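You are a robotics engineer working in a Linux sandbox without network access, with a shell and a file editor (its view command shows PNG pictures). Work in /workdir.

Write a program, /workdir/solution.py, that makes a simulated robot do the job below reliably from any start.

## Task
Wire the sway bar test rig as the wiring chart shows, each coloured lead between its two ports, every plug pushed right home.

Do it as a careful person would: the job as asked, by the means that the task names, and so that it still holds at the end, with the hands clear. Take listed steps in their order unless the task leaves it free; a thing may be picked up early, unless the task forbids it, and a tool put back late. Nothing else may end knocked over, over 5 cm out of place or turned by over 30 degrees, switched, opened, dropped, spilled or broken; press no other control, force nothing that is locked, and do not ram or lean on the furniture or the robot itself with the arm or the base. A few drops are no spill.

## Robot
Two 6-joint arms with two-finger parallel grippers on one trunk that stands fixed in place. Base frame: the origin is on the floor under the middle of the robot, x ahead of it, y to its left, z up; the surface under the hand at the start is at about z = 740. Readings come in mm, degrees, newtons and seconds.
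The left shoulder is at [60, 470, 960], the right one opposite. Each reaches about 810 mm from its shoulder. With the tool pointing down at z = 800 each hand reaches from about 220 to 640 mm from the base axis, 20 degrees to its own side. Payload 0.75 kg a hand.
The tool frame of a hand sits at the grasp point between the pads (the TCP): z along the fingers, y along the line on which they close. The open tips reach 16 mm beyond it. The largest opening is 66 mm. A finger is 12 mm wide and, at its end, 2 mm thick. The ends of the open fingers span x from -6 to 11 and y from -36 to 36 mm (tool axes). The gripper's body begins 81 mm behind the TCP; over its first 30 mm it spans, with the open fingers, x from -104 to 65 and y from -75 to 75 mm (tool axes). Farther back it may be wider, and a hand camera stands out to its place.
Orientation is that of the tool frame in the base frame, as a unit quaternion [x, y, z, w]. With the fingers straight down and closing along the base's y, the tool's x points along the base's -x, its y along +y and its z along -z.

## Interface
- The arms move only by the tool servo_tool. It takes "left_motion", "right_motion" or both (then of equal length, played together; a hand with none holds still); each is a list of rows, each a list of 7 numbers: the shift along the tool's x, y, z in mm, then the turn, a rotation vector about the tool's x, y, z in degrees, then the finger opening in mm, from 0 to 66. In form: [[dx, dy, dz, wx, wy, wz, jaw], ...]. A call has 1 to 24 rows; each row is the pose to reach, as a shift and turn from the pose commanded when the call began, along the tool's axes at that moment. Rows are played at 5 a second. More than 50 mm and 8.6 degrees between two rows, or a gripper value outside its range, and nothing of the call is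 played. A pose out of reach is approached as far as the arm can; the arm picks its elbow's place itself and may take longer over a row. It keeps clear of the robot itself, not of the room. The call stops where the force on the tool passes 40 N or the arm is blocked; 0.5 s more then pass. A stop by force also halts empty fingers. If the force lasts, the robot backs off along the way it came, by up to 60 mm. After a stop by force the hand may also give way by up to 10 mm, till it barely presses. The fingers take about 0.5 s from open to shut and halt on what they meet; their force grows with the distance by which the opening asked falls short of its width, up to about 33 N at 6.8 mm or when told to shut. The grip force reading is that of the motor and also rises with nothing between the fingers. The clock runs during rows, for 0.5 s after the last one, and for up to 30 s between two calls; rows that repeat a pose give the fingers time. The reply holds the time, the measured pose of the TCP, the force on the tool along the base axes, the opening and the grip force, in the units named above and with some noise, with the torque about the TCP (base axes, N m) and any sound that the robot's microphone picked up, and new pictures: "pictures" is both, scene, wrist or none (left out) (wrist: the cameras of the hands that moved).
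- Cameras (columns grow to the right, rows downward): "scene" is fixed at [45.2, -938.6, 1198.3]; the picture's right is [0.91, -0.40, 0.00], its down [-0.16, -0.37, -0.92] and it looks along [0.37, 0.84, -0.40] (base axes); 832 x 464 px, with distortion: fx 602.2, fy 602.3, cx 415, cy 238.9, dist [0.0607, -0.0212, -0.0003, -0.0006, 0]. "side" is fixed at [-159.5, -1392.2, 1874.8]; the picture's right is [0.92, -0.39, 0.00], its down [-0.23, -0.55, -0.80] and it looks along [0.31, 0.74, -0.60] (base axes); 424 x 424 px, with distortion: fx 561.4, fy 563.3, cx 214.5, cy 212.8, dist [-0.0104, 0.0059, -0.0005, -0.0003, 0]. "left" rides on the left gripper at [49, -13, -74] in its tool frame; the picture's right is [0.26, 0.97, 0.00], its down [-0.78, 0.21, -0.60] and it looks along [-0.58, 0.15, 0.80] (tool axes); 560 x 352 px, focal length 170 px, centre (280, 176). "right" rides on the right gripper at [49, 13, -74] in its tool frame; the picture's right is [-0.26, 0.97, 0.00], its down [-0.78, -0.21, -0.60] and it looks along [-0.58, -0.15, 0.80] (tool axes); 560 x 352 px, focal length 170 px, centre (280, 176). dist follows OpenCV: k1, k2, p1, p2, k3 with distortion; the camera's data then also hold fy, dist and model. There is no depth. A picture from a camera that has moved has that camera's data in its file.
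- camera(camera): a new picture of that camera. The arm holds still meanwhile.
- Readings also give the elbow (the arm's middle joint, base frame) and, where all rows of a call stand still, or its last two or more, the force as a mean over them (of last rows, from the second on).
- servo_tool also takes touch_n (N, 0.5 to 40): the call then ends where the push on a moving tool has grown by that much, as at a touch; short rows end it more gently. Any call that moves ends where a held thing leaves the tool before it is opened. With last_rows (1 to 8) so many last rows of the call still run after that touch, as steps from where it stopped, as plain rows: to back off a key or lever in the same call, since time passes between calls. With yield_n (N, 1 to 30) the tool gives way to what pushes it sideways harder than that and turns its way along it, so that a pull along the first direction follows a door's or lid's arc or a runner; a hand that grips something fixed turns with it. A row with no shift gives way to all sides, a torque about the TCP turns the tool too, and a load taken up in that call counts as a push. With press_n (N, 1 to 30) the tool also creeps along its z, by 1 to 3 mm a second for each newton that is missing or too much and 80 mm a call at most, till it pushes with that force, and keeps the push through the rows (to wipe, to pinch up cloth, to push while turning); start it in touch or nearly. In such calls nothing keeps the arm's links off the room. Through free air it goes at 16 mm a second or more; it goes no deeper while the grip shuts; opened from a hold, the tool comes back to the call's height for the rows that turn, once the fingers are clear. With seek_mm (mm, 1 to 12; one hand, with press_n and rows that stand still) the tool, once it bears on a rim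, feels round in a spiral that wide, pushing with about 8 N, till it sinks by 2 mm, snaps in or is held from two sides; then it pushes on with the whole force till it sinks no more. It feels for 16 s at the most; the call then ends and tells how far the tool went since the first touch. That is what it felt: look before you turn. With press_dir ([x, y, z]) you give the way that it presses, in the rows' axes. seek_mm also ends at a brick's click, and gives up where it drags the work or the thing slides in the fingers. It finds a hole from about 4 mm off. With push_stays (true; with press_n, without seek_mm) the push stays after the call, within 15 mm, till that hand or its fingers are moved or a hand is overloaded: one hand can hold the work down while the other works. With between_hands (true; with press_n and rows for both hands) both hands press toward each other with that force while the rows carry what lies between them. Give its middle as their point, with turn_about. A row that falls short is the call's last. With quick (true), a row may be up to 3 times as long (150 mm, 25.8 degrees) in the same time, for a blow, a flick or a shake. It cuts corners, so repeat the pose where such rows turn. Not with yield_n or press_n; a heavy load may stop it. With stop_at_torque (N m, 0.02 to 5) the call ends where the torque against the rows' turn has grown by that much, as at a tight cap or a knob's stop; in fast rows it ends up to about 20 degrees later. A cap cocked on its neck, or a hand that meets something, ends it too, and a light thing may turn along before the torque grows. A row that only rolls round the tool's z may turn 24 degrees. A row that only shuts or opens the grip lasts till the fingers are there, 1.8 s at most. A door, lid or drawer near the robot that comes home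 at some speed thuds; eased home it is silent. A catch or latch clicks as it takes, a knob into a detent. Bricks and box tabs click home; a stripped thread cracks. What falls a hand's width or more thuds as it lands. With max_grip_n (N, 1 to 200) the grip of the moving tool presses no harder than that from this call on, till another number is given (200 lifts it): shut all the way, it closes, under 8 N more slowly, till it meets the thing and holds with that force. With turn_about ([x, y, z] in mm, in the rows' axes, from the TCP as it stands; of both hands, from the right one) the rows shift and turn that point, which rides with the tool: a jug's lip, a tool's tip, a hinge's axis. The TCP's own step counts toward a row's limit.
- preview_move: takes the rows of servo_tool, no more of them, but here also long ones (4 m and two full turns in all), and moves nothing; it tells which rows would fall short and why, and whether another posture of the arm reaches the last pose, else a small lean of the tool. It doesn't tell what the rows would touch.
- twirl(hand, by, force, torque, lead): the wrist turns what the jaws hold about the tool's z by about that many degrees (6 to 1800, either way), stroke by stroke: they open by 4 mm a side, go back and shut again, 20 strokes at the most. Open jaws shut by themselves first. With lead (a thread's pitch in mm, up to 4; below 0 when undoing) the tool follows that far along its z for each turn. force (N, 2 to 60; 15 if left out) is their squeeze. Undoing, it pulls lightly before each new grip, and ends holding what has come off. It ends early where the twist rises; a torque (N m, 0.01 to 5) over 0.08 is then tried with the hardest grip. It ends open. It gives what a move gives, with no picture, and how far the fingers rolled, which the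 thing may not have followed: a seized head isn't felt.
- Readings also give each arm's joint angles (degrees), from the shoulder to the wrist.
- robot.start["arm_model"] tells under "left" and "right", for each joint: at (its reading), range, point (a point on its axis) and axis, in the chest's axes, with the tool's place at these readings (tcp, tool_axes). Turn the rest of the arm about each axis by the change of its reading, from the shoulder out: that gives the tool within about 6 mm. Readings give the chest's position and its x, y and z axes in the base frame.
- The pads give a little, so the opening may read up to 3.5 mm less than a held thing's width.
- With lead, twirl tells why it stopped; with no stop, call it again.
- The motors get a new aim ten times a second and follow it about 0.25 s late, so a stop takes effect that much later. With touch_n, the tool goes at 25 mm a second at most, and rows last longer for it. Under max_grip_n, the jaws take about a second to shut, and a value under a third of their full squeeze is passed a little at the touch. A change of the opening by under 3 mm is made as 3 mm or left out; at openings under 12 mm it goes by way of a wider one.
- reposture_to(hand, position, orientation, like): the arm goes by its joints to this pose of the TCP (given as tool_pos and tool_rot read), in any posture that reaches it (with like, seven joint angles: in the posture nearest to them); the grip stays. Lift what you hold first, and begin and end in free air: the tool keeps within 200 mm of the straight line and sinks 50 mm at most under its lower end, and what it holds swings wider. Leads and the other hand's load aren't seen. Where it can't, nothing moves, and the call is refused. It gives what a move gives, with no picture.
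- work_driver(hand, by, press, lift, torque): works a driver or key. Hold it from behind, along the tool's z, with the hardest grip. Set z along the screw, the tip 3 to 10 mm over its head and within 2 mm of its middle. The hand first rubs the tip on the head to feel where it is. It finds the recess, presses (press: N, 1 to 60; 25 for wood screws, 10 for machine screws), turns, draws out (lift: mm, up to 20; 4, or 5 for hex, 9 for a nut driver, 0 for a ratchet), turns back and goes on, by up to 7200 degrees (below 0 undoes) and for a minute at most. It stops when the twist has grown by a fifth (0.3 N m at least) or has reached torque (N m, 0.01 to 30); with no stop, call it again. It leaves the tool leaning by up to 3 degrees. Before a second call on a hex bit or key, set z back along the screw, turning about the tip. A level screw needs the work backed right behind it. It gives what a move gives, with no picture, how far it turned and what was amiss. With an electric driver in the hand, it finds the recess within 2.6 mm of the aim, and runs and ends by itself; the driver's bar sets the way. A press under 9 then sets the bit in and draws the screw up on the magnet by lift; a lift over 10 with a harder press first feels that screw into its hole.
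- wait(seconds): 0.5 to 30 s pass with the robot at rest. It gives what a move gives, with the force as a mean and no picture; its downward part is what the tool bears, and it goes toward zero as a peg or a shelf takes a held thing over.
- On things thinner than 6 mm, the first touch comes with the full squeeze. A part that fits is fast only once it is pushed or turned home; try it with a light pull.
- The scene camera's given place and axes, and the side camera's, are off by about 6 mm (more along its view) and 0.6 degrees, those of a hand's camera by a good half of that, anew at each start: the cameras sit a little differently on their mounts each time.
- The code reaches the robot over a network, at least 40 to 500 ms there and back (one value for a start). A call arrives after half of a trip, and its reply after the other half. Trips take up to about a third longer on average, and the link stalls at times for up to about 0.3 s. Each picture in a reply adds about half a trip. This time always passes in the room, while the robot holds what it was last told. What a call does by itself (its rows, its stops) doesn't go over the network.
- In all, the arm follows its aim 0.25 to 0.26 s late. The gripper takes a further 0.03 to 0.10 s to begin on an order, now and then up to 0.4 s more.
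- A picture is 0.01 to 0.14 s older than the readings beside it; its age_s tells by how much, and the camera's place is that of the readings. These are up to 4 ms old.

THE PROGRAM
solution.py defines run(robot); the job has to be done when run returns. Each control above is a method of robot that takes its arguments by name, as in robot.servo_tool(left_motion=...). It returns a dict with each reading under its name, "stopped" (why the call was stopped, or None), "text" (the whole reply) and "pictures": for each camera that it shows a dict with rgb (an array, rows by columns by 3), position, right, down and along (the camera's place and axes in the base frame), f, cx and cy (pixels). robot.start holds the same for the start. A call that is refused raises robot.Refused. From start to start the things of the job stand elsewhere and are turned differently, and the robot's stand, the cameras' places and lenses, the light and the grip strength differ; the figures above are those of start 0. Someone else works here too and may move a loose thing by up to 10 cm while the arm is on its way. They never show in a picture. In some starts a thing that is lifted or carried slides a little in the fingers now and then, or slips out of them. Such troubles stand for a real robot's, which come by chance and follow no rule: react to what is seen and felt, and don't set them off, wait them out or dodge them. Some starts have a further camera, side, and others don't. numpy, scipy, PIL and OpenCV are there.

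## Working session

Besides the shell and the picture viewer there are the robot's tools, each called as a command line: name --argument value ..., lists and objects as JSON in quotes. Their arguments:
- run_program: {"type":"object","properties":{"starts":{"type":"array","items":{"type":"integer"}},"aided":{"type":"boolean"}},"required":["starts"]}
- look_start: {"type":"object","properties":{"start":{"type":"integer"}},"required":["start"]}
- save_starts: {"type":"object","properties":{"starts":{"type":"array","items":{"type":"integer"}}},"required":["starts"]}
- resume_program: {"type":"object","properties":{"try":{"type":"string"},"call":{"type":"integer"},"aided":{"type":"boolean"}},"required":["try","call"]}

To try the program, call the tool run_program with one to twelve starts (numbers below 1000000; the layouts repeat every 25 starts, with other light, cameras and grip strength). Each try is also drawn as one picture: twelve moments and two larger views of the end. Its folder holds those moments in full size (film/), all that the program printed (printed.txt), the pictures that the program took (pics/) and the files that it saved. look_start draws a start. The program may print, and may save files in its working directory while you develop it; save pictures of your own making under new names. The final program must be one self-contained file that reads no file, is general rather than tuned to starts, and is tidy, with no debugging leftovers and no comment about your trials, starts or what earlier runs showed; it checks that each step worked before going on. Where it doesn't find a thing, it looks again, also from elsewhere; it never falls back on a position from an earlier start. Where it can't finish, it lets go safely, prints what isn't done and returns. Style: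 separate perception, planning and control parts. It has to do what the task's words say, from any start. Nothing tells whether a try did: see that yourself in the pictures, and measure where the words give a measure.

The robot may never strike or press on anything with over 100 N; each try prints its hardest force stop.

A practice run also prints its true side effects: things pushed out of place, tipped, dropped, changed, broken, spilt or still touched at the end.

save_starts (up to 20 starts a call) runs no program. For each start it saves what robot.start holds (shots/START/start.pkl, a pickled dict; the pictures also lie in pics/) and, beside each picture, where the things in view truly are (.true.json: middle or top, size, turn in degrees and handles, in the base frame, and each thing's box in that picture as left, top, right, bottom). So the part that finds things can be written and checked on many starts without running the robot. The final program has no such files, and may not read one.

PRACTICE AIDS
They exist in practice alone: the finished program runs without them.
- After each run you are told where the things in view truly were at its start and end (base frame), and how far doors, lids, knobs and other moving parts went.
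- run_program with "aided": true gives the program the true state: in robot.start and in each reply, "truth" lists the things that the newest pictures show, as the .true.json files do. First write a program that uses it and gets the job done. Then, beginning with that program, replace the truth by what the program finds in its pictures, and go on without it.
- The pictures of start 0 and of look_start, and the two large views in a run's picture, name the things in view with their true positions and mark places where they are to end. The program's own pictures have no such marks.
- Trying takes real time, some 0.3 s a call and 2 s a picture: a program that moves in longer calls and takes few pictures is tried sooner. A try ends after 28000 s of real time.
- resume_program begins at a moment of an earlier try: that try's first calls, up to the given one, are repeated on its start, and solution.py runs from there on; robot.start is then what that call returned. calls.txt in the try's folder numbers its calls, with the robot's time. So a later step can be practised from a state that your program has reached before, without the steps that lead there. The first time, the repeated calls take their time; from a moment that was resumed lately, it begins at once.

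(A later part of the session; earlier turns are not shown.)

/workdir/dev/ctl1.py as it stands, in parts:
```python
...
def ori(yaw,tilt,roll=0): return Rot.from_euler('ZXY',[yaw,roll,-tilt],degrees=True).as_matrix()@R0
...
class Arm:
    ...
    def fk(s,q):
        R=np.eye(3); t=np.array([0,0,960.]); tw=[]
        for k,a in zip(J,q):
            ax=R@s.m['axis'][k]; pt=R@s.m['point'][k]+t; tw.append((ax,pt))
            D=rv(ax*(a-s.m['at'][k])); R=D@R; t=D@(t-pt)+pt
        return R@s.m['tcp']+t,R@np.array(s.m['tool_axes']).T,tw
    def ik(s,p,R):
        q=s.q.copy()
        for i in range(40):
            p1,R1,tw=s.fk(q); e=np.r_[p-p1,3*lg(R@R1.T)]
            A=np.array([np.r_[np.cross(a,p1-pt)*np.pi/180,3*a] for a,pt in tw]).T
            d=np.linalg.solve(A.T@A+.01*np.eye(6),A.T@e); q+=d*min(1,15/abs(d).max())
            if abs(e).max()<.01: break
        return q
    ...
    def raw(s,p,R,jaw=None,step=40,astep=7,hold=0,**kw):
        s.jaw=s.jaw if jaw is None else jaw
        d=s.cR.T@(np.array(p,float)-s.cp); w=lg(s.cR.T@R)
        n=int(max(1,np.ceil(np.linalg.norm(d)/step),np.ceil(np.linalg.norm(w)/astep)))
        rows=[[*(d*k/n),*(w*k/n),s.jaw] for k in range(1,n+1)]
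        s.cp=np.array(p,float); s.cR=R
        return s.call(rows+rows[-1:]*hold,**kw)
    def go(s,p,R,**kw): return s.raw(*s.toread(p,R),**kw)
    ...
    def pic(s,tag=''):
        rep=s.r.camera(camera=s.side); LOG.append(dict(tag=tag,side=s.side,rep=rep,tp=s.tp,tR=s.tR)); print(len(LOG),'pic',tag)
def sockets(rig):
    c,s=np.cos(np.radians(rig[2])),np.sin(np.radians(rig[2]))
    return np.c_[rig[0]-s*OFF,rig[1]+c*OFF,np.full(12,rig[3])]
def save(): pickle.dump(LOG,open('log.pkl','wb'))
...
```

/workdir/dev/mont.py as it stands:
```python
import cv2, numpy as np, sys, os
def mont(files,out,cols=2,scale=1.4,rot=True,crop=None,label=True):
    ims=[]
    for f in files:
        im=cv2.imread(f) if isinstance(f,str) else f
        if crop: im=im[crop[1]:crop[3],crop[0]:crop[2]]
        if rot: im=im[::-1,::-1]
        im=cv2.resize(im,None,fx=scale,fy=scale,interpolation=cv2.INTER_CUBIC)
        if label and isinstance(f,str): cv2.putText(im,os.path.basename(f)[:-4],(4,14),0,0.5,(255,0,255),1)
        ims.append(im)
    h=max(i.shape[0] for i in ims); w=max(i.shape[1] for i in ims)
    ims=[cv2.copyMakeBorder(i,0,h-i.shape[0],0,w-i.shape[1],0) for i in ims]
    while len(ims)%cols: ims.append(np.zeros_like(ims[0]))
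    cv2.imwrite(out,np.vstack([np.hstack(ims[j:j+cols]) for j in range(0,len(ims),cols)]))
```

```bash
cd /workdir; cat > dev/ctl2.py <<'E'
KJ=np.array([1.45,5.5,4.1,1.27,2.4,0.25])
class Arm2(Arm):
    def __init__(s,*a,**k):
        super().__init__(*a,**k)
        s.bias=np.array([[-.15,-1.1,-.45,-.2,-.3,-.2],[.15,.35,.45,.2,.1,.2]])
    def take(s,rep):
        super().take(rep); s.q=s.ik(s.p,s.R)
        if rep.get('stopped') : s.cp=s.p.copy(); s.cR=s.R.copy()
    def step(s,p,R,force=None,learn=True,**kw):
        qt=s.ik(np.array(p,float),R)-s.cal[:6]; q0=s.q.copy(); d=qt-q0; qc=s.ik(s.cp,s.cR)
        eps=np.array([.02,.02,.02,.15,.05,.15]); up=(d>0).astype(int); j=np.arange(6)
        cmd=np.where(abs(d)>eps,qt+s.bias[up,j],qc)
        rep=s.raw(*s.fk(cmd)[:2],**kw)
        if learn and not rep['stopped']:
            m=abs(d)>eps
            s.bias[up[m],j[m]]+=0.7*((cmd-s.q)[m]-s.bias[up[m],j[m]])
        return rep
    def load(s,F,pt):
        p,R,tw=s.fk(s.q); return np.array([np.cross(a,pt-c)@F/1000 for a,c in tw])/KJ
E
cat dev/ctl1.py dev/ctl2.py > solution.py; cat >> solution.py <<'E'
def run(robot):
    L=Arm2(robot,'left'); R=Arm2(robot,'right')
    L.go([330,350,980],ori(0,20))
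    c=np.array([485,-168,747.]); yaw=-3; u=np.array([np.cos(np.radians(yaw)),np.sin(np.radians(yaw)),0])
    g=c-10*u; O=ori(yaw,20)
    tcp=g-O@[0,0,10]; tcp[2]=757
    R.go(tcp+[0,0,50],O,jaw=32,pictures='wrist',hold=1)
    for h in (12,4,0,0): R.step(tcp+[0,0,h],O,tag='down%d'%h)
    R.pic('down')
    R.raw(R.cp,R.cR,jaw=0,hold=3,pictures='wrist',tag='shut')
    tip=c+26*u; tip=R.tR.T@(tip-R.tp); tip[1]=0; ax=R.tR.T@u; print('tip',tip,'ax',ax)
    R.raw(R.cp+[-20,0,35],R.cR,pictures='wrist',tag='lift',hold=1)
    S=sockets(RIG)[7]; O=ori(RIG[2],np.degrees(np.arctan2(ax[2],-ax[0]))); n=np.array([1,0,0.])
    for dy,dz in [(0,-2),(0,0),(0,1.5),(0,3),(0,4.5),(0,6),(-2,2),(2,2),(-4,2)]:
        T=S+[0,dy,dz]-O@tip
        R.step(T-16*n,O,learn=False)
        for d in (10,6,3,1):
            R.step(T-d*n,O,pictures='wrist' if d==1 else 'none',tag='app')
        print('   AIM',dy,dz,'tip-S',R.tp+R.tR@tip-S)
        for k in range(2):
            qc=R.ik(R.cp,R.cR)+R.load(4*n,S)
            R.raw(*R.fk(qc)[:2],tag='push',pictures='wrist' if k else 'none');  print('   PUSH tip-S',R.tp+R.tR@tip-S)
        if (R.tp+R.tR@tip-S)[0]>4.5: break
        qc=R.ik(R.cp,R.cR)-R.load(8*n,S); R.raw(*R.fk(qc)[:2],tag='relax')
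    tot=0
    for k in range(7):
        q0=R.q.copy()
        qc=R.ik(R.cp,R.cR)+R.load(3*n,S); R.raw(*R.fk(qc)[:2],tag='push',pictures='wrist');  print('   PUSH tip-S',R.tp+R.tR@tip-S)
    robot.camera(camera='scene')
    R.raw(R.p,R.R,tag='relax',pictures='wrist',step=8)
    R.raw(R.cp,R.cR,jaw=30,hold=2,pictures='wrist')
    R.raw(R.cp+[-20,0,50],R.cR,pictures='both',hold=1)
    save()
E
```

```text
(no output)
```

run_program --starts '[1]' --aided true

```text
start 1: the program ran to its end; ended at 106 s after 92 calls; force stops 0; side effects: none; picture: runs/005_start1/film.png
truly, at the start (base frame, mm): red test lead middle [291.0, 69.0, 743.0]; red plug middle [420.0, 103.0, 747.0], turned -87.0 degrees; red plug middle [422.0, 47.0, 747.0], turned -87.0 degrees; yellow test lead middle [395.0, 266.0, 743.0]; yellow plug middle [525.0, 293.0, 747.0], turned -90.0 degrees; yellow plug middle [525.0, 237.0, 747.0], turned -90.0 degrees; black test lead middle [354.0, -187.0, 743.0]; black plug middle [485.0, -165.0, 747.0], turned -93.0 degrees; black plug middle [483.0, -221.0, 747.0], turned -93.0 degrees; white test lead middle [292.0, -100.0, 743.0]; white plug middle [404.0, -29.0, 747.0], turned -70.0 degrees; white plug middle [423.0, -81.0, 747.0], turned -70.0 degrees; blue test lead middle [308.0, -380.0, 743.0]; blue plug middle [440.0, -385.0, 747.0], turned -104.0 degrees; blue plug middle [426.0, -439.0, 747.0], turned -104.0 degrees; green test lead middle [377.0, -309.0, 743.0]
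truly, at the end (base frame, mm): red test lead middle [291.0, 69.0, 743.0]; red plug middle [420.0, 103.0, 747.0], turned -87.0 degrees; red plug middle [422.0, 47.0, 747.0], turned -87.0 degrees; yellow test lead middle [395.0, 266.0, 743.0]; yellow plug middle [525.0, 293.0, 747.0], turned -90.0 degrees; yellow plug middle [525.0, 237.0, 747.0], turned -90.0 degrees; black test lead middle [376.0, -185.0, 749.0]; black plug middle [519.0, -185.0, 775.0], turned -89.0 degrees; black plug middle [483.0, -221.0, 747.0], turned -91.0 degrees; white test lead middle [292.0, -100.0, 743.0]; white plug middle [404.0, -29.0, 747.0], turned -70.0 degrees; white plug middle [423.0, -81.0, 747.0], turned -70.0 degrees; blue test lead middle [308.0, -380.0, 743.0]; blue plug middle [440.0, -385.0, 747.0], turned -104.0 degrees; blue plug middle [426.0, -439.0, 747.0], turned -104.0 degrees; green test lead middle [377.0, -309.0, 743.0]
2.8  0.7] gap 13.0 30.1 
76 app t 86.0 true [ 492.1 -190.9  783.7] [ -0.4  -0.3 -19.9] lag [-1.2  0.7  2.3] [-0.4 -0.1  0.1] F [-4.1 -2.5 -0.5] gap 13.0 30.0 
77 app t 87.0 true [ 495.2 -191.8  783.2] [ -0.5  -0.  -20. ] lag [-2.1 -1.   1.4] [-0.6  0.2 -0.1] F [-3.2 -2.2  1. ] gap 13.0 30.4 
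78 app t 88.1 true [ 498.4 -191.   783.8] [ -0.3   0.2 -20.3] lag [-1.  -0.1  1.6] [-0.1 -0.1 -0.1] F [-4.  -2.9  0.6] gap 13.0 29.8 
   AIM -4 2 tip-S [-0.4 -4.2  1.9]
79 push t 89.3 true [ 499.4 -190.9  784.5] [ -0.4   0.3 -20.3] lag [-6.5  4.5 -0.5] [-0.2  0.5  0.4] F [-4.8 -0.2  0.7] gap 13.0 29.9 
   PUSH tip-S [ 0.6 -4.1  2.6]
80 push t 90.4 true [ 499.3 -191.   784.4] [ -0.3   0.2 -20.3] lag [-13.    9.   -3.6] [-0.5  1.1  1. ] F [-11.5  -2.2   0.2] gap 13.0 29.9 
   PUSH tip-S [ 0.6 -4.2  2.5]
81 relax t 91.5 true [ 499.3 -190.6  784.4] [ -0.6   0.2 -20.2] lag [-0.1  0.3  2.2] [-0.1  0.  -0.3] F [-1.2  0.5  0.2] gap 13.0 29.8 
82 push t 92.7 true [ 499.4 -190.8  784.5] [ -0.2   0.2 -20.1] lag [-4.9  3.4  0.2] [-0.3  0.5  0.5] F [-6.8 -0.7  1.3] gap 13.0 30.1 
   PUSH tip-S [ 0.6 -3.9  2.5]
83 push t 93.8 true [ 500.7 -189.2  784.9] [  0.    0.2 -20.6] lag [-8.5  8.5 -1.5] [-0.4  0.5  1.1] F [-2.5  1.5  0.7] gap 13.0 29.5 
   PUSH tip-S [ 2.  -2.1  3.3]
84 push t 95.0 true [ 501.3 -188.9  785.3] [  0.4   0.3 -20.6] lag [-12.7  12.3  -3.3] [-0.5  0.9  1.8] F [-6.7 -0.1 -2.6] gap 13.0 29.9 
   PUSH tip-S [ 2.6 -1.6  3.7]
85 push t 96.3 true [ 502.  -188.9  785.3] [  0.6   0.2 -20.7] lag [-16.8  15.8  -5.5] [-0.7  1.2  2.4] F [-6.8  0.6 -3. ] gap 13.0 30.2 
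   PUSH tip-S [ 3.3 -1.5  3.8]
86 push t 97.4 true [ 504.1 -189.   785.6] [  0.6   0.4 -20.8] lag [-19.4  19.4  -7.4] [-0.6  1.6  2.8] F [-5.8  3.2 -4.9] gap 13.0 30.0 
   PUSH tip-S [ 5.5 -1.5  4.1]
87 push t 98.6 true [ 505.3 -189.4  785.8] [  0.8   0.5 -21.1] lag [-22.9  22.7  -9.5] [-0.6  1.8  3.3] F [-8.2  2.4 -6.8] gap 13.0 29.9 
   PUSH tip-S [ 6.8 -1.7  4.5]
88 push t 99.8 true [ 506.2 -189.4  786.3] [  0.8   0.5 -21.2] lag [-26.8  26.4 -11.3] [-0.8  2.1  3.7] F [-9.2  2.7 -6.5] gap 13.0 29.8 
   PUSH tip-S [ 7.6 -1.8  5. ]
89 relax t 102.4 true [ 506.4 -189.   786.4] [  1.    0.4 -21.2] lag [0.3 0.4 0.1] [-0.2 -0.   0.2] F [1.3 1.4 0. ] gap 13.0 30.6 
90  t 104.2 true [ 506.5 -189.1  786.3] [  1.    0.4 -21.2] lag [0.3 0.3 0. ] [-0.2 -0.   0.2] F [0.3 0.  0.8] gap 29.9 0.1 
91  t 105.8 true [ 487.4 -191.3  826.9] [  0.7  -0.1 -20.8] lag [ 0.9 -1.8 -9.5] [-0.6  0.5  0. ] F [ 4.1  3.2 -2.4] gap 29.9 0.0
```

```bash
cd /workdir/runs/005_start1; head -9 printed.txt | cut -c1-150; grep -E "AIM|PUSH" printed.txt | head -27 | paste - - - | cut -c1-150;  grep push printed.txt | head -18 | sed 's/.*F \[/[/' | cut -d']' -f1| paste - -; cd ../../dev; python3 -c "
from mont import *
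import glob
f=sorted(glob.glob('/workdir/runs/005_start1/pics/*right.png'))
print(len(f))
mont(f[2:22:1][3:]+f[22:],'/workdir/pics/a.png',cols=9,scale=2.4,crop=(262,135,332,215))
"
```

```text
1  t 2.3 true [329.2 348.5 979.6] [  0.3  -0.5 -19.7] lag [-0.7 -1.6 -0.3] [-0.5  0.3  0.3] F [ 2.6 -1.9  0.7] gap 66.1 0.0 
2  t 4.8 true [ 469.7 -170.   807.9] [ -3.2  -0.3 -19.8] lag [-1.9 -2.7  0.9] [-0.3  0.2 -0.2] F [-2.8 -1.5  2.2] gap 32.0 0.0 
3 down12 t 5.9 true [ 473.1 -167.3  770.8] [ -3.2  -0.  -20.1] lag [ 0.  -3.   2.5] [-0.3  0.3 -0.3] F [-1.6 -1.2  1.6] gap 32.0 0.0 
4 down4 t 7.0 true [ 472.  -166.8  761.1] [ -3.1   0.2 -20.3] lag [3.4 0.5 5.2] [ 0.3 -0.5 -0.4] F [0.  0.3 1.4] gap 32.0 0.0 
5 down0 t 8.0 true [ 471.5 -167.9  756.5] [ -2.6  -0.1 -19.8] lag [-1.5 -0.7  2. ] [-0.2  0.2  0.3] F [-2.5 -2.1  2. ] gap 32.0 0.1 
6 down0 t 9.1 true [ 472.2 -167.   756.9] [ -2.8   0.1 -20. ] lag [ 0.9 -2.2  2.3] [-0.  -0.  -0.2] F [-2.8 -2.3  1.9] gap 32.0 0.0 
7 pic down
8 shut t 11.3 true [ 472.5 -166.7  757. ] [ -3.1   0.1 -20.2] lag [ 1.2 -1.9  2.3] [-0.1 -0.1 -0.5] F [-1.8 -2.4  2.5] gap 13.0 29.7 
tip [-32.7   0.   22.6] ax [-0.9  0.   0.3]
   AIM 0 -2 tip-S [-0.8 -0.4 -1.8]	   PUSH tip-S [ 0.6 -2.  -1.7]	   PUSH tip-S [ 0.7 -2.1 -1.8]
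   AIM 0 0 tip-S [-0.8 -1.4 -0.5]	   PUSH tip-S [ 0.5 -2.  -0.4]	   PUSH tip-S [ 0.6 -2.  -0.6]
   AIM 0 1.5 tip-S [-0.8  0.8  1.8]	   PUSH tip-S [ 1.3 -0.2  2.4]	   PUSH tip-S [ 2.1 -0.7  3. ]
   AIM 0 3 tip-S [-1.3 -0.8  2.8]	   PUSH tip-S [ 1.6 -2.2  3.2]	   PUSH tip-S [ 2.7 -1.2  4. ]
   AIM 0 4.5 tip-S [-1.5 -0.1  4.4]	   PUSH tip-S [ 1.3 -1.3  5. ]	   PUSH tip-S [ 1.6 -1.4  4.8]
   AIM 0 6 tip-S [-2.2  0.3  5.7]	   PUSH tip-S [ 0.4 -2.5  6.7]	   PUSH tip-S [ 0.5 -2.5  6.6]
   AIM -2 2 tip-S [-0.7 -0.7  2.1]	   PUSH tip-S [ 2.2 -1.6  3.9]	   PUSH tip-S [ 2.5 -1.3  4. ]
   AIM 2 2 tip-S [0.2 4.  3.1]	   PUSH tip-S [0.7 4.7 2.6]	   PUSH tip-S [0.7 4.7 2.5]
   AIM -4 2 tip-S [-0.4 -4.2  1.9]	   PUSH tip-S [ 0.6 -4.1  2.6]	   PUSH tip-S [ 0.6 -4.2  2.5]
[-5.8 -0.6  0.5	[-9.3 -1.4  0.5
[-5.3 -3.4  1.3	[-8.4 -2.  -0.7
[-6.  -3.   2.9	[-11.   -2.5   5.4
[-4.9 -1.1  0.8	[-6.4 -2.4 -2.4
[-5.8 -3.4  1.2	[-6.9 -1.1 -0.9
[-4.4 -2.1  0.2	[-11.2  -3.    1.4
[-3.5 -0.7 -1.2	[-6.6 -2.4 -1.1
[-6.7 -1.2  1.1	[-10.5  -1.3   2.5
[-4.8 -0.2  0.7	[-11.5  -2.2   0.2
33
```

View /workdir/pics/a.png

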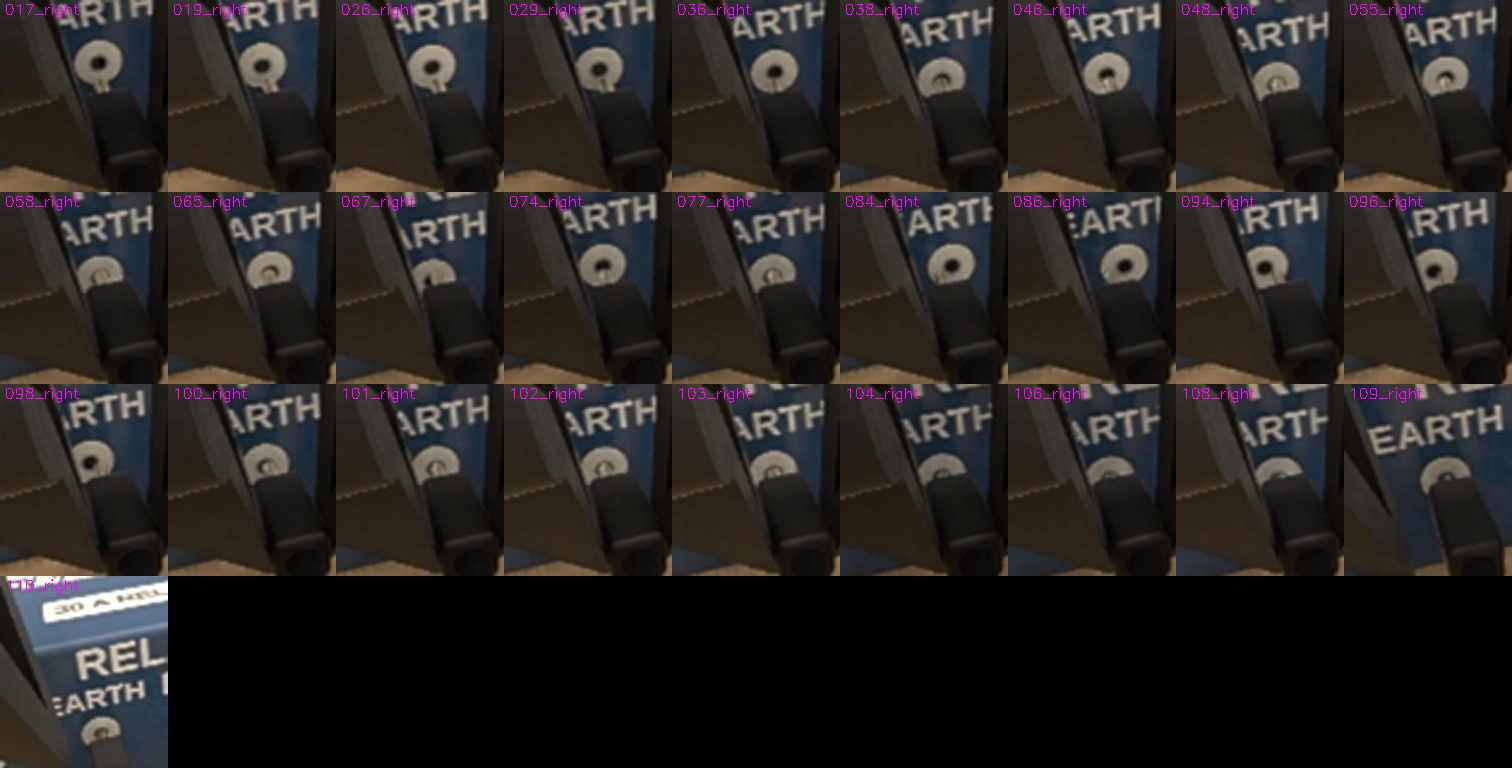

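```bash
cd /workdir; cat dev/ctl1.py dev/ctl2.py > solution.py; cat >> solution.py <<'E'
CAL=dict(left=[1.58, 0.2, -0.18, -3.12, -0.92, 5.26, -0.01, 0.11, 0.03, -1.57, 0.62, 2.99],right=[-0.1, 0.0, 0.27, -0.83, 0.61, -2.14, -0.18, -0.47, 0.01, 0.31, 0.55, -3.03]);RIG=[537.83, -102.66, -0.44, 775.12]
def one(robot,R,c,yaw,k,roll):
    u=np.array([np.cos(np.radians(yaw)),np.sin(np.radians(yaw)),0]); c=np.array(c,float)
    g=c-10*u; O=ori(yaw,20)
    tcp=g-O@[0,0,10]; tcp[2]=758
    R.go(tcp+[0,0,50],O,jaw=32,pictures='wrist',hold=1)
    for h in (12,4,0,0): R.step(tcp+[0,0,h],O,tag='down%d'%h)
    R.pic('down')
    R.raw(R.cp,R.cR,jaw=0,hold=3,pictures='wrist',tag='shut')
    tip=c+27*u; tip=R.tR.T@(tip-R.tp); tip[1]=0; ax=R.tR.T@u; print('tip',tip,'ax',ax)
    R.raw(R.cp+[-20,0,35],R.cR,pictures='wrist',tag='lift',hold=1)
    S=sockets(RIG)[k]; O=ori(RIG[2],np.degrees(np.arctan2(ax[2],-ax[0])),roll); n=np.array([1,0,0.])
    R.go(S-O@tip-25*n,O)
    for dy,dz in [(0,0),(2.5,0),(-2.5,0),(0,2.5),(0,-2.5),(2.5,2.5),(-2.5,-2.5),(2.5,-2.5),(-2.5,2.5)]:
        T=S+[0,dy,dz]-O@tip
        R.step(T-16*n,O,learn=False)
        for d in (10,6,3,1):
            R.step(T-d*n,O,pictures='wrist' if d==1 else 'none',tag='app')
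        print('   AIM',dy,dz,'tip-S',R.tp+R.tR@tip-S)
        d0=None
        for F in (2,5,8,11,14,17,20,23,26,29):
            e=R.tp+R.tR@tip-S
            if F>8 and e[0]-d0<1.5: break
            qc=R.ik(S+e+2*n-O@tip,O)-R.cal[:6]+R.load(F*n,S)
            R.raw(*R.fk(qc)[:2],tag='push%d'%F,pictures='wrist',step=6);  print('   PUSH tip-S',R.tp+R.tR@tip-S)
            if d0 is None: d0=min(1.5,(R.tp+R.tR@tip-S)[0])
        R.raw(R.p,R.R,tag='relax',pictures='wrist',step=12)
        if F>20: break
    R.raw(R.cp,R.cR,jaw=26,hold=2,pictures='wrist')
    R.raw(R.cp-R.R[:,2]*40,R.cR,pictures='both',hold=1)
def run(robot):
    L=Arm2(robot,'left'); R=Arm2(robot,'right')
    L.go([330,350,980],ori(0,20))
    one(robot,R,[485,-166,747.],-3,7,0)
    R.go([330,-380,980],ori(0,20))
    one(robot,L,[422,47,747.],3,3,-30)
    save()
E
```

```text
(no output)
```

run_program --starts '[1]' --aided true

```text
start 1: the program ran to its end; ended at 160 s after 121 calls; force stops 0; side effects: none; picture: runs/006_start1/film.png
truly, at the start (base frame, mm): red test lead middle [291.0, 69.0, 743.0]; red plug middle [420.0, 103.0, 747.0], turned -87.0 degrees; red plug middle [422.0, 47.0, 747.0], turned -87.0 degrees; yellow test lead middle [395.0, 266.0, 743.0]; yellow plug middle [525.0, 293.0, 747.0], turned -90.0 degrees; yellow plug middle [525.0, 237.0, 747.0], turned -90.0 degrees; black test lead middle [354.0, -187.0, 743.0]; black plug middle [485.0, -165.0, 747.0], turned -93.0 degrees; black plug middle [483.0, -221.0, 747.0], turned -93.0 degrees; white test lead middle [292.0, -100.0, 743.0]; white plug middle [404.0, -29.0, 747.0], turned -70.0 degrees; white plug middle [423.0, -81.0, 747.0], turned -70.0 degrees; blue test lead middle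 [308.0, -380.0, 743.0]; blue plug middle [440.0, -385.0, 747.0], turned -104.0 degrees; blue plug middle [426.0, -439.0, 747.0], turned -104.0 degrees; green test lead middle [377.0, -309.0, 743.0]
truly, at the end (base frame, mm): red test lead middle [359.0, 2.0, 744.0]; red plug middle [425.0, 113.0, 747.0], turned -57.0 degrees; red plug middle [507.0, 28.0, 747.0], turned -70.0 degrees; yellow test lead middle [395.0, 266.0, 743.0]; yellow plug middle [525.0, 293.0, 747.0], turned -90.0 degrees; yellow plug middle [525.0, 237.0, 747.0], turned -90.0 degrees; black test lead middle [377.0, -185.0, 749.0]; black plug middle [521.0, -185.0, 775.0], turned -90.0 degrees; black plug middle [483.0, -221.0, 747.0], turned -89.0 degrees; white test lead middle [292.0, -100.0, 743.0]; white plug middle [404.0, -29.0, 747.0], turned -70.0 degrees; white plug middle [423.0, -81.0, 747.0], turned -70.0 degrees; blue test lead middle [308.0, -380.0, 743.0]; blue plug middle [440.0, -385.0, 747.0], turned -104.0 degrees; blue plug middle [426.0, -439.0, 747.0], turned -104.0 degrees; green test lead middle [377.0, -309.0, 743.0]
 -0.5 -30.  -20.2] lag [-2.3 -0.   2.3] [-0.4  0.1 -0.1] F [-4.7  3.3  1.8] gap 13.0 29.7 
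106 app t 138.9 true [497.3  34.9 782.1] [ -0.6 -29.8 -20.1] lag [-2.3 -1.   2.1] [-0.2  0.2 -0. ] F [-4.7  4.   0.9] gap 13.0 30.2 
   AIM 2.5 -2.5 tip-S [-0.9  1.7 -2.7]
107 push2 t 140.3 true [498.5  35.  782.6] [  0.4 -30.2 -19.5] lag [-6.5 -4.  -1. ] [-0.1  0.7 -0.2] F [-3.5  1.7  0.5] gap 13.0 29.8 
   PUSH tip-S [ 0.2  2.1 -2.5]
108 push5 t 141.9 true [498.6  35.2 782.7] [  0.2 -30.3 -19.3] lag [-15.9 -10.7  -3.4] [ 0.1  1.2 -1.5] F [-6.5  2.9  1.4] gap 13.0 30.2 
   PUSH tip-S [ 0.3  2.1 -2.5]
109 push8 t 143.2 true [498.6  35.1 782.6] [  0.2 -30.  -19.4] lag [-24.3 -17.3  -6. ] [ 0.6  1.5 -2.5] F [-7.8  0.4  0.5] gap 13.0 30.0 
   PUSH tip-S [ 0.3  2.1 -2.5]
110 relax t 144.8 true [497.7  35.2 782.2] [  0.7 -30.2 -18.9] lag [-1.   0.1 -0.4] [-0.2  0.4  0.2] F [-1.4  1.3  0.1] gap 13.0 29.9 
111  t 146.0 true [480.8  30.  784. ] [ -0.3 -30.  -19.6] lag [ -3.1  -0.5 -12.4] [ 0.3  1.4 -0. ] F [ 4.4 -3.7 -3.2] gap 13.0 29.7 
112 app t 147.1 true [487.7  30.1 787. ] [  0.1 -30.1 -19.8] lag [-2.9 -1.3  1.8] [-0.2  0.2  0.1] F [-4.4  3.5  1.7] gap 13.0 29.9 
113 app t 148.2 true [492.2  30.7 787. ] [  0.1 -30.1 -19.9] lag [-2.9 -1.4  1.8] [-0.3  0.3  0.4] F [-4.2  3.   2.1] gap 13.0 29.8 
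114 app t 149.2 true [495.1  30.6 786.9] [ -0.2 -29.8 -19.8] lag [-3.1 -1.6  1.5] [-0.1  0.4  0.3] F [-4.3  4.7  1.4] gap 13.0 29.7 
115 app t 150.2 true [497.2  30.8 786.6] [ -0.8 -30.  -20. ] lag [-4.2 -1.1  0.4] [ 0.   0.7 -0.2] F [-3.6  2.7  1.1] gap 13.0 30.0 
   AIM -2.5 2.5 tip-S [-1.1 -2.6  1.9]
116 push2 t 151.4 true [499.5  32.8 786.7] [  0.2 -30.2 -19.7] lag [-5.4 -1.9 -1.5] [-0.1  0.6 -0.2] F [-4.   2.7 -0.4] gap 13.0 29.5 
   PUSH tip-S [ 1.2 -0.1  1.8]
117 push5 t 153.0 true [499.7  33.  786.7] [  0.1 -30.3 -19.6] lag [-15.9 -10.6  -3.8] [ 0.1  1.  -1.4] F [-5.5  2.  -0.5] gap 13.0 29.8 
   PUSH tip-S [1.4 0.  1.7]
118 push8 t 154.3 true [499.8  32.9 786.8] [  0.4 -30.4 -19.2] lag [-24.3 -17.5  -5.9] [ 0.2  1.7 -2.2] F [-8.6  1.9 -2.2] gap 13.0 30.4 
   PUSH tip-S [ 1.5 -0.   1.6]
119 relax t 156.0 true [499.5  33.1 786.6] [  0.9 -30.5 -18.9] lag [-0.3  0.2 -0.2] [-0.1  0.3  0.3] F [-1.6  0.8  0.9] gap 13.0 29.9 
120  t 157.8 true [499.   32.7 786.6] [  0.9 -30.7 -18.6] lag [-0.8 -0.3 -0.1] [-0.3  0.5  0.2] F [-1.2  1.6  0.9] gap 25.9 0.1 
121  t 159.2 true [486.6  50.6 808.3] [  1.2 -30.2 -18.3] lag [ -1.1  -2.  -11. ] [0.1 0.8 0.3] F [ 4.4 -3.4 -2.5] gap 25.9 0.1
```

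```bash
cd /workdir/runs/006_start1; sed -n 14,42p printed.txt | cut -c1-150;  grep -E "AIM|PUSH" printed.txt | tail -36 | paste - - - - | sed 's/PUSH tip-S//g'| cut -c1-150; cd ../../dev; python3 -c "
from mont import *
import glob
f=sorted(glob.glob('/workdir/runs/006_start1/pics/*right.png'))[4:]
g=sorted(glob.glob('/workdir/runs/006_start1/pics/*left.png'))[3:]
a=[cv2.imread(x)[115:215,255:345] for x in f]+[cv2.imread(x)[115:215,215:305] for x in g[:13]]
mont(a,'/workdir/pics/a.png',cols=7,scale=2.4)
"
```

```text
13 app t 17.6 true [ 491.8 -187.6  785.4] [ -0.4  -0.5 -20.2] lag [-0.6  0.2  1.7] [-0.2  0.  -0. ] F [-2.  -1.5  1.4] gap 13.0 29.6 
14 app t 18.7 true [ 494.3 -187.3  786.1] [ -0.3  -0.1 -20.5] lag [-2.1 -0.7  1.5] [-0.4  0.1 -0.2] F [-3.  -2.1  0.7] gap 13.0 29.9 
15 app t 19.8 true [ 496.5 -187.1  786.1] [ -0.2   0.2 -20.2] lag [-1.3  0.4  1.8] [ 0.  -0.   0.2] F [-3.3 -2.8  0.7] gap 13.0 30.5 
   AIM 0 0 tip-S [-1.   0.4  0.1]
16 push2 t 21.0 true [ 499.8 -188.1  788.4] [ -0.6   0.3 -20.6] lag [-1.9  1.1  0.9] [ 0.2 -0.1  0. ] F [-2.5 -2.   0.9] gap 13.0 29.4 
   PUSH tip-S [ 2.5 -0.8  2.6]
17 push5 t 22.4 true [ 500.3 -188.4  788.6] [ -0.2  -0.5 -20. ] lag [-9.8  5.5 -3.6] [-0.7  1.   0.9] F [-9.3 -3.2 -1. ] gap 13.0 30.0 
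   PUSH tip-S [ 2.8 -1.   2.4]
18 push8 t 23.8 true [ 500.7 -188.2  788.5] [ -0.3  -0.4 -19.7] lag [-14.5   9.4  -5.7] [-0.7  1.7  1.1] F [-11.3  -3.8  -1.2] gap 13.0 30.1 
   PUSH tip-S [ 3.2 -0.8  2.1]
19 push11 t 25.1 true [ 501.  -188.1  788.2] [ -0.5  -0.2 -19.9] lag [-19.6  12.9  -8. ] [-0.7  2.   1.3] F [-11.9  -2.   -1.5] gap 13.0 30.3 
   PUSH tip-S [ 3.4 -0.8  1.9]
20 push14 t 26.6 true [ 505.6 -188.9  788.6] [  0.1  -0.2 -20.2] lag [-19.9  15.9  -9.6] [-0.8  2.2  2.2] F [-9.7 -0.1 -4.1] gap 13.0 29.7 
   PUSH tip-S [ 8.2 -1.2  2.5]
21 push17 t 27.9 true [ 508.7 -189.3  789.2] [  0.2  -0.1 -20.2] lag [-26.3  20.  -12. ] [-0.8  2.6  2.8] F [-14.1  -1.1  -5.3] gap 13.0 30.3 
   PUSH tip-S [11.2 -1.5  3.1]
22 push20 t 29.3 true [ 509.1 -189.3  789. ] [  0.2  -0.5 -19.8] lag [-33.7  24.4 -15.1] [-1.3  3.5  3.1] F [-24.7  -4.5  -1.6] gap 13.0 29.7 
   PUSH tip-S [11.6 -1.6  2.7]
23 push23 t 30.6 true [ 509.2 -189.3  788.9] [  0.1  -0.3 -19.9] lag [-38.7  28.7 -17.1] [-1.2  4.   3.4] F [-28.4  -5.7   0.4] gap 13.0 30.2 
   PUSH tip-S [11.7 -1.6  2.6]
24 push26 t 32.1 true [ 509.3 -189.2  789. ] [ -0.1  -0.4 -19.9] lag [-43.3  32.8 -19.3] [-1.4  4.5  3.6] F [-31.6  -5.8  -0.5] gap 13.0 30.2 
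   PUSH tip-S [11.8 -1.7  2.7]
25 push29 t 33.5 true [ 509.4 -189.2  789. ] [ -0.1  -0.4 -19.7] lag [-47.9  37.1 -21.8] [-1.5  5.1  4. ] F [-35.   -7.    1.2] gap 13.0 30.0 
   PUSH tip-S [11.8 -1.6  2.6]
26 relax t 35.7 true [ 509.3 -188.2  789.1] [ -0.2  -0.4 -19.7] lag [-0.1  1.   0.1] [ 0.   0.  -0.1] F [-2.6 -1.3  5.2] gap 13.0 30.3 
27  t 37.5 true [ 509.2 -188.4  789. ] [ -0.2  -0.4 -19.7] lag [-0.2  0.8  0. ] [ 0.   0.  -0.1] F [ 0.3  0.4 -0.1] gap 25.9 0.1 
28  t 38.9 true [ 497.2 -191.1  817.2] [ -0.4  -0.8 -19.3] lag [ 1.3 -1.5 -9.4] [-0.4  0.5 -0.3] F [ 4.2  2.8 -1.9] gap 25.9 0.1 
29  t 41.7 true [ 329.8 -378.2  979.9] [ -0.    0.  -20.2] lag [-0.2  1.8 -0.1] [ 0.  -0.2 -0. ] F [2.7 1.3 0. ] gap 25.9 0.1 
30  t 44.5 true [407.2  47.6 811.3] [  3.   -0.2 -19.8] lag [-1.5  1.2  3.3] [-0.2  0.2 -0.1] F [-3.3  4.9 -0.2] gap 32.0 0.1 
   AIM 0 0 tip-S [-0.9  1.1 -0.3]	    [ 0.6  2.4 -0. ]	    [1.4 1.7 1. ]	    [1.6 1.6 1. ]
   AIM 2.5 0 tip-S [-2.3  1.9 -1.1]	    [0.4 2.8 0.2]	    [0.9 2.2 1.4]	    [0.9 2.1 1.5]
   AIM -2.5 0 tip-S [-0.4 -2.9  0.3]	    [ 0.  -2.8  1.2]	    [ 0.3 -3.3  1.5]	    [ 0.4 -3.5  1.6]
   AIM 0 2.5 tip-S [-1.5 -0.1  2. ]	    [0.8 1.5 1.9]	    [0.9 1.3 2.2]	    [1.  0.9 2. ]
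   AIM 0 -2.5 tip-S [-1.2  0.1 -2.8]	    [ 0.2  0.5 -2.1]	    [ 0.2  0.5 -1.7]	    [ 0.9 -0.5 -1. ]
   AIM 2.5 2.5 tip-S [0.2 3.6 2.4]	    [0.4 3.9 2.3]	    [0.4 3.5 2.4]	    [0.5 3.4 2.4]
   AIM -2.5 -2.5 tip-S [-0.2 -2.9 -2. ]	    [ 0.3 -2.9 -1.5]	    [ 0.3 -3.2 -1.4]	    [ 0.3 -3.4 -1.3]
   AIM 2.5 -2.5 tip-S [-0.9  1.7 -2.7]	    [ 0.2  2.1 -2.5]	    [ 0.3  2.1 -2.5]	    [ 0.3  2.1 -2.5]
   AIM -2.5 2.5 tip-S [-1.1 -2.6  1.9]	    [ 1.2 -0.1  1.8]	    [1.4 0.  1.7]	    [ 1.5 -0.   1.6]
```

View /workdir/pics/a.png

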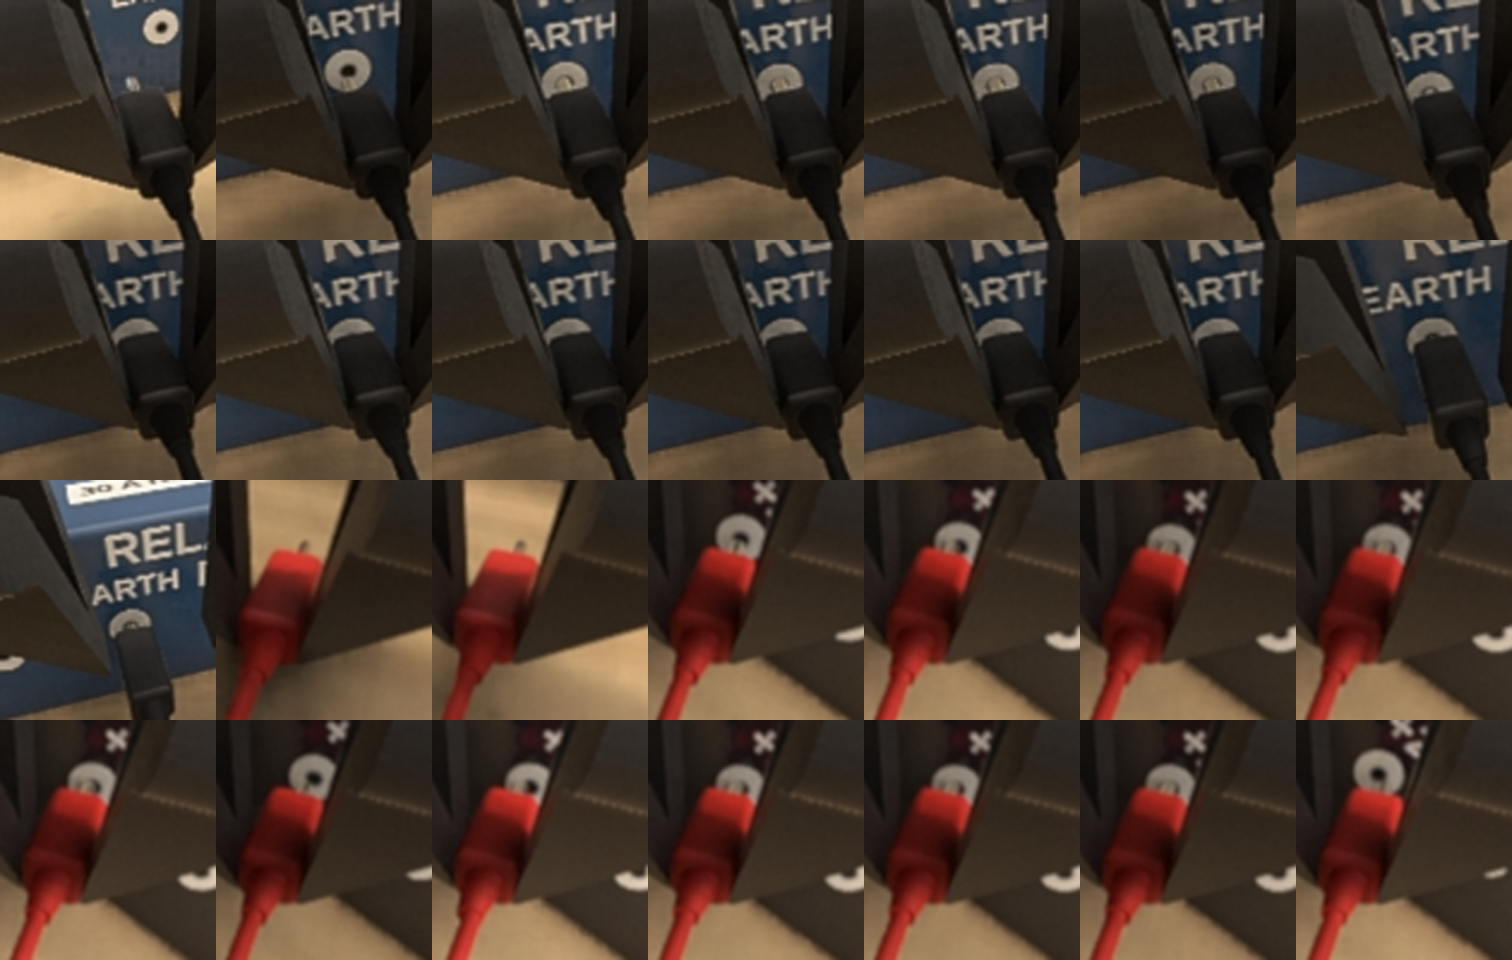

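```bash
cd /workdir; python3 - <<'E'
s=open('solution.py').read()
s=s.replace("if F>8 and e[0]-d0<1.5: break","if F>8 and e[0]<0.9: break")
s=s.replace("""    R.go([330,-380,980],ori(0,20))
""","""    R.go([470,-200,830],ori(0,20),jaw=66)
    R.go([500,-215,800],ori(60,20),pictures='both',hold=1)
    R.go([515,-190,815],ori(80,10),pictures='wrist',hold=1)
    R.go([515,-170,850],ori(80,0),pictures='wrist',hold=1)
    R.go([430,-250,900],ori(30,20))
    R.go([330,-380,980],ori(0,20))
""").replace("    save()\n","""    L.go([470,60,850],ori(0,20),jaw=66)
    L.go([515,40,815],ori(-80,10),pictures='both',hold=1)
    save()
""")
open('solution.py','w').write(s)
E
```

```text
(no output)
```

run_program --starts '[1]' --aided true

```text
start 1: the program ran to its end; ended at 100 s after 63 calls; force stops 3, the hardest at 50 N; side effects: none; picture: runs/007_start1/film.png
truly, at the start (base frame, mm): red test lead middle [291.0, 69.0, 743.0]; red plug middle [420.0, 103.0, 747.0], turned -87.0 degrees; red plug middle [422.0, 47.0, 747.0], turned -87.0 degrees; yellow test lead middle [395.0, 266.0, 743.0]; yellow plug middle [525.0, 293.0, 747.0], turned -90.0 degrees; yellow plug middle [525.0, 237.0, 747.0], turned -90.0 degrees; black test lead middle [354.0, -187.0, 743.0]; black plug middle [485.0, -165.0, 747.0], turned -93.0 degrees; black plug middle [483.0, -221.0, 747.0], turned -93.0 degrees; white test lead middle [292.0, -100.0, 743.0]; white plug middle [404.0, -29.0, 747.0], turned -70.0 degrees; white plug middle [423.0, -81.0, 747.0], turned -70.0 degrees; blue test lead middle [308.0, -380.0, 743.0]; blue plug middle [440.0, -385.0, 747.0], turned -104.0 degrees; blue plug middle [426.0, -439.0, 747.0], turned -104.0 degrees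; green test lead middle [377.0, -309.0, 743.0]
truly, at the end (base frame, mm): red test lead middle [357.0, 26.0, 751.0]; red plug middle [420.0, 103.0, 747.0], turned -89.0 degrees; red plug middle [521.0, 30.0, 775.0], turned -91.0 degrees; yellow test lead middle [395.0, 266.0, 743.0]; yellow plug middle [525.0, 293.0, 747.0], turned -90.0 degrees; yellow plug middle [525.0, 237.0, 747.0], turned -90.0 degrees; black test lead middle [377.0, -185.0, 749.0]; black plug middle [520.0, -185.0, 775.0], turned -90.0 degrees; black plug middle [483.0, -221.0, 747.0], turned -89.0 degrees; white test lead middle [292.0, -100.0, 743.0]; white plug middle [404.0, -29.0, 747.0], turned -70.0 degrees; white plug middle [423.0, -81.0, 747.0], turned -70.0 degrees; blue test lead middle [308.0, -380.0, 743.0]; blue plug middle [440.0, -385.0, 747.0], turned -104.0 degrees; blue plug middle [426.0, -439.0, 747.0], turned -104.0 degrees; green test lead middle [377.0, -309.0, 743.0]
 2.2]
54 push17 t 79.0 true [509.1  34.3 787.8] [  0.5 -30.6 -20. ] lag [-46.8 -38.7 -13.3] [ 0.8  2.5 -5. ] F [-15.9   0.9  -3. ] gap 13.0 30.0  stops so far: 2, the hardest at 45 N
   PUSH tip-S [9.9 1.4 2.6]
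55 push20 t 80.9 true [509.3  34.2 788. ] [  0.6 -30.5 -19.4] lag [-56.3 -46.7 -16.1] [ 1.1  3.4 -6.1] F [-20.8   1.6  -2.2] gap 12.8 29.7  stops so far: 2, the hardest at 45 N
   PUSH tip-S [10.   1.2  2.5]
56 push23 t 82.3 true [509.5  33.9 788. ] [  0.7 -30.6 -19.5] lag [-64.  -54.4 -18.5] [ 1.1  3.7 -7. ] F [-22.5   2.5  -1.5] gap 12.8 30.0  stops so far: 2, the hardest at 45 N
   PUSH tip-S [10.2  0.9  2.5]
57 push26 t 83.9 true [509.2  34.4 787.9] [  0.6 -30.7 -19.4] lag [0. 0. 0.] [0. 0. 0.] F [-4.7  4.7  2.9] gap 12.8 29.5 stopped in row 2 (left hand): the arm was blocked; the commanded pose is now the measured one stops so far: 3, the hardest at 45 N stopped in row 2 (left hand): the arm was blocked; the commanded pose is now the measured one
   PUSH tip-S [9.9 1.4 2.4]
58 push29 t 88.5 true [509.5  34.4 787.8] [  0.6 -30.7 -19.4] lag [0. 0. 0.] [0. 0. 0.] F [-2.7  3.   2.5] gap 12.8 30.0 stopped in row 19 (left hand): the arm was blocked; the commanded pose is now the measured one stops so far: 4, the hardest at 45 N stopped in row 19 (left hand): the arm was blocked; the commanded pose is now the measured one
   PUSH tip-S [10.2  1.3  2.3]
59 relax t 89.7 true [509.4  34.4 787.8] [  0.6 -30.7 -19.4] lag [-0.1  0.   0. ] [0. 0. 0.] F [-4.  3.  1.] gap 12.8 30.4  stops so far: 4, the hardest at 45 N
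60  t 92.4 true [509.6  34.7 787.8] [  0.6 -30.6 -19.4] lag [0.1 0.3 0. ] [0.1 0.  0. ] F [-0.1  0.7  0.4] gap 25.7 0.0  stops so far: 4, the hardest at 45 N
61  t 93.7 true [497.1  52.7 810.4] [  0.7 -30.1 -19.2] lag [ 0.1 -1.3 -9.9] [ 0.5  0.2 -0.1] F [ 3.9 -3.6 -2.7] gap 25.7 0.1  stops so far: 4, the hardest at 45 N
62  t 95.8 true [468.9  59.5 853.4] [ -0.2  -0.5 -20.3] lag [-1.1 -0.5  3.4] [-0.5 -0.3 -0.2] F [-3.4  4.8 -0.3] gap 65.9 0.1  stops so far: 4, the hardest at 45 N
63  t 99.2 true [504.4  45.  828.3] [-66.8  -1.   -8.7] lag [0. 0. 0.] [0. 0. 0.] F [ 2.3 -2.   6.9] gap 65.2 0.1 stopped in row 13 (left hand): the force on the tool passed its limit at 50 N (the readings are from after the stop); the commanded pose is now the measured one stops so far: 5, the hardest at 50 N stopped in row 13 (left hand): the force on the tool passed its limit at 50 N (the readings are from after the stop); the commanded pose is now the measured one
```

```bash
cd /workdir/runs/007_start1; grep -E "stopped|sound|heard" printed.txt | cut -c1-260 | head -3; grep -A1 -E " push" printed.txt | tail -20 | head -14 | cut -c1-120;  cd ../../dev; python3 -c "
from mont import *
import glob
f=sorted(glob.glob('/workdir/runs/007_start1/pics/*right.png'))[-3:]
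g=sorted(glob.glob('/workdir/runs/007_start1/pics/*scene.png'))[-1]
mont([cv2.imread(x)[::-1,::-1] for x in f]+[cv2.resize(cv2.imread(g)[130:306,330:610],None,fx=2,fy=2,interpolation=cv2.INTER_CUBIC)],'/workdir/pics/a.png',cols=2,scale=1.4,rot=False)
"
```

```text
31  t 45.9 true [ 494.7 -215.7  807. ] [ 60.6   2.7 -15.6] lag [0. 0. 0.] [0. 0. 0.] F [-5.8 -2.8  7.6] gap 64.6 0.0 stopped in row 3 (right hand): the force on the tool passed its limit at 45 N (the readings are from after the stop); the commanded pose is now
32  t 47.8 true [ 496.4 -209.6  817.9] [68.1  3.7 -0.3] lag [0. 0. 0.] [0. 0. 0.] F [2.9 3.2 4. ] gap 65.5 0.1 stopped in row 5 (right hand): the force on the tool passed its limit at 40 N (the readings are from after the stop); the commanded pose is now the m
57 push26 t 83.9 true [509.2  34.4 787.9] [  0.6 -30.7 -19.4] lag [0. 0. 0.] [0. 0. 0.] F [-4.7  4.7  2.9] gap 12.8 29.5 stopped in row 2 (left hand): the arm was blocked; the commanded pose is now the measured one stops so far: 3, the hardest at 45 N stopped 
49 push2 t 71.4 true [499.7  35.  784.4] [  0.3 -30.2 -19.9] lag [-5.5 -2.6 -1.6] [ 0.   0.6 -0.2] F [-3.8  2.4  1.3] ga
   PUSH tip-S [ 0.5  2.  -0.9]
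50 push5 t 73.0 true [501.6  34.4 786.1] [  0.1 -30.5 -19.9] lag [-14.1 -11.5  -2. ] [-0.   0.9 -1.4] F [-4.1  0.3 -0.3]
   PUSH tip-S [2.3 1.2 0.8]
51 push8 t 74.5 true [502.4  34.  786.1] [  0.2 -30.3 -19.8] lag [-23.5 -17.7  -6.2] [ 0.4  1.4 -2.4] F [-5.3 -0.8 -1.2]
   PUSH tip-S [3.1 0.8 0.7]
52 push11 t 75.9 true [503.9  33.8 786.3] [  0.2 -30.5 -19.9] lag [-31.  -24.3  -8.4] [ 0.4  1.7 -3.3] F [-8.5 -1.7 -2.3
   PUSH tip-S [4.7 0.7 1. ]
53 push14 t 77.5 true [507.2  34.1 787.4] [  0.6 -30.5 -19.9] lag [-37.4 -30.9 -10.1] [ 0.6  2.1 -3.9] F [-10.7  -1.6  -
   PUSH tip-S [8.  1.2 2.2]
54 push17 t 79.0 true [509.1  34.3 787.8] [  0.5 -30.6 -20. ] lag [-46.8 -38.7 -13.3] [ 0.8  2.5 -5. ] F [-15.9   0.9  -
   PUSH tip-S [9.9 1.4 2.6]
55 push20 t 80.9 true [509.3  34.2 788. ] [  0.6 -30.5 -19.4] lag [-56.3 -46.7 -16.1] [ 1.1  3.4 -6.1] F [-20.8   1.6  -
   PUSH tip-S [10.   1.2  2.5]
```

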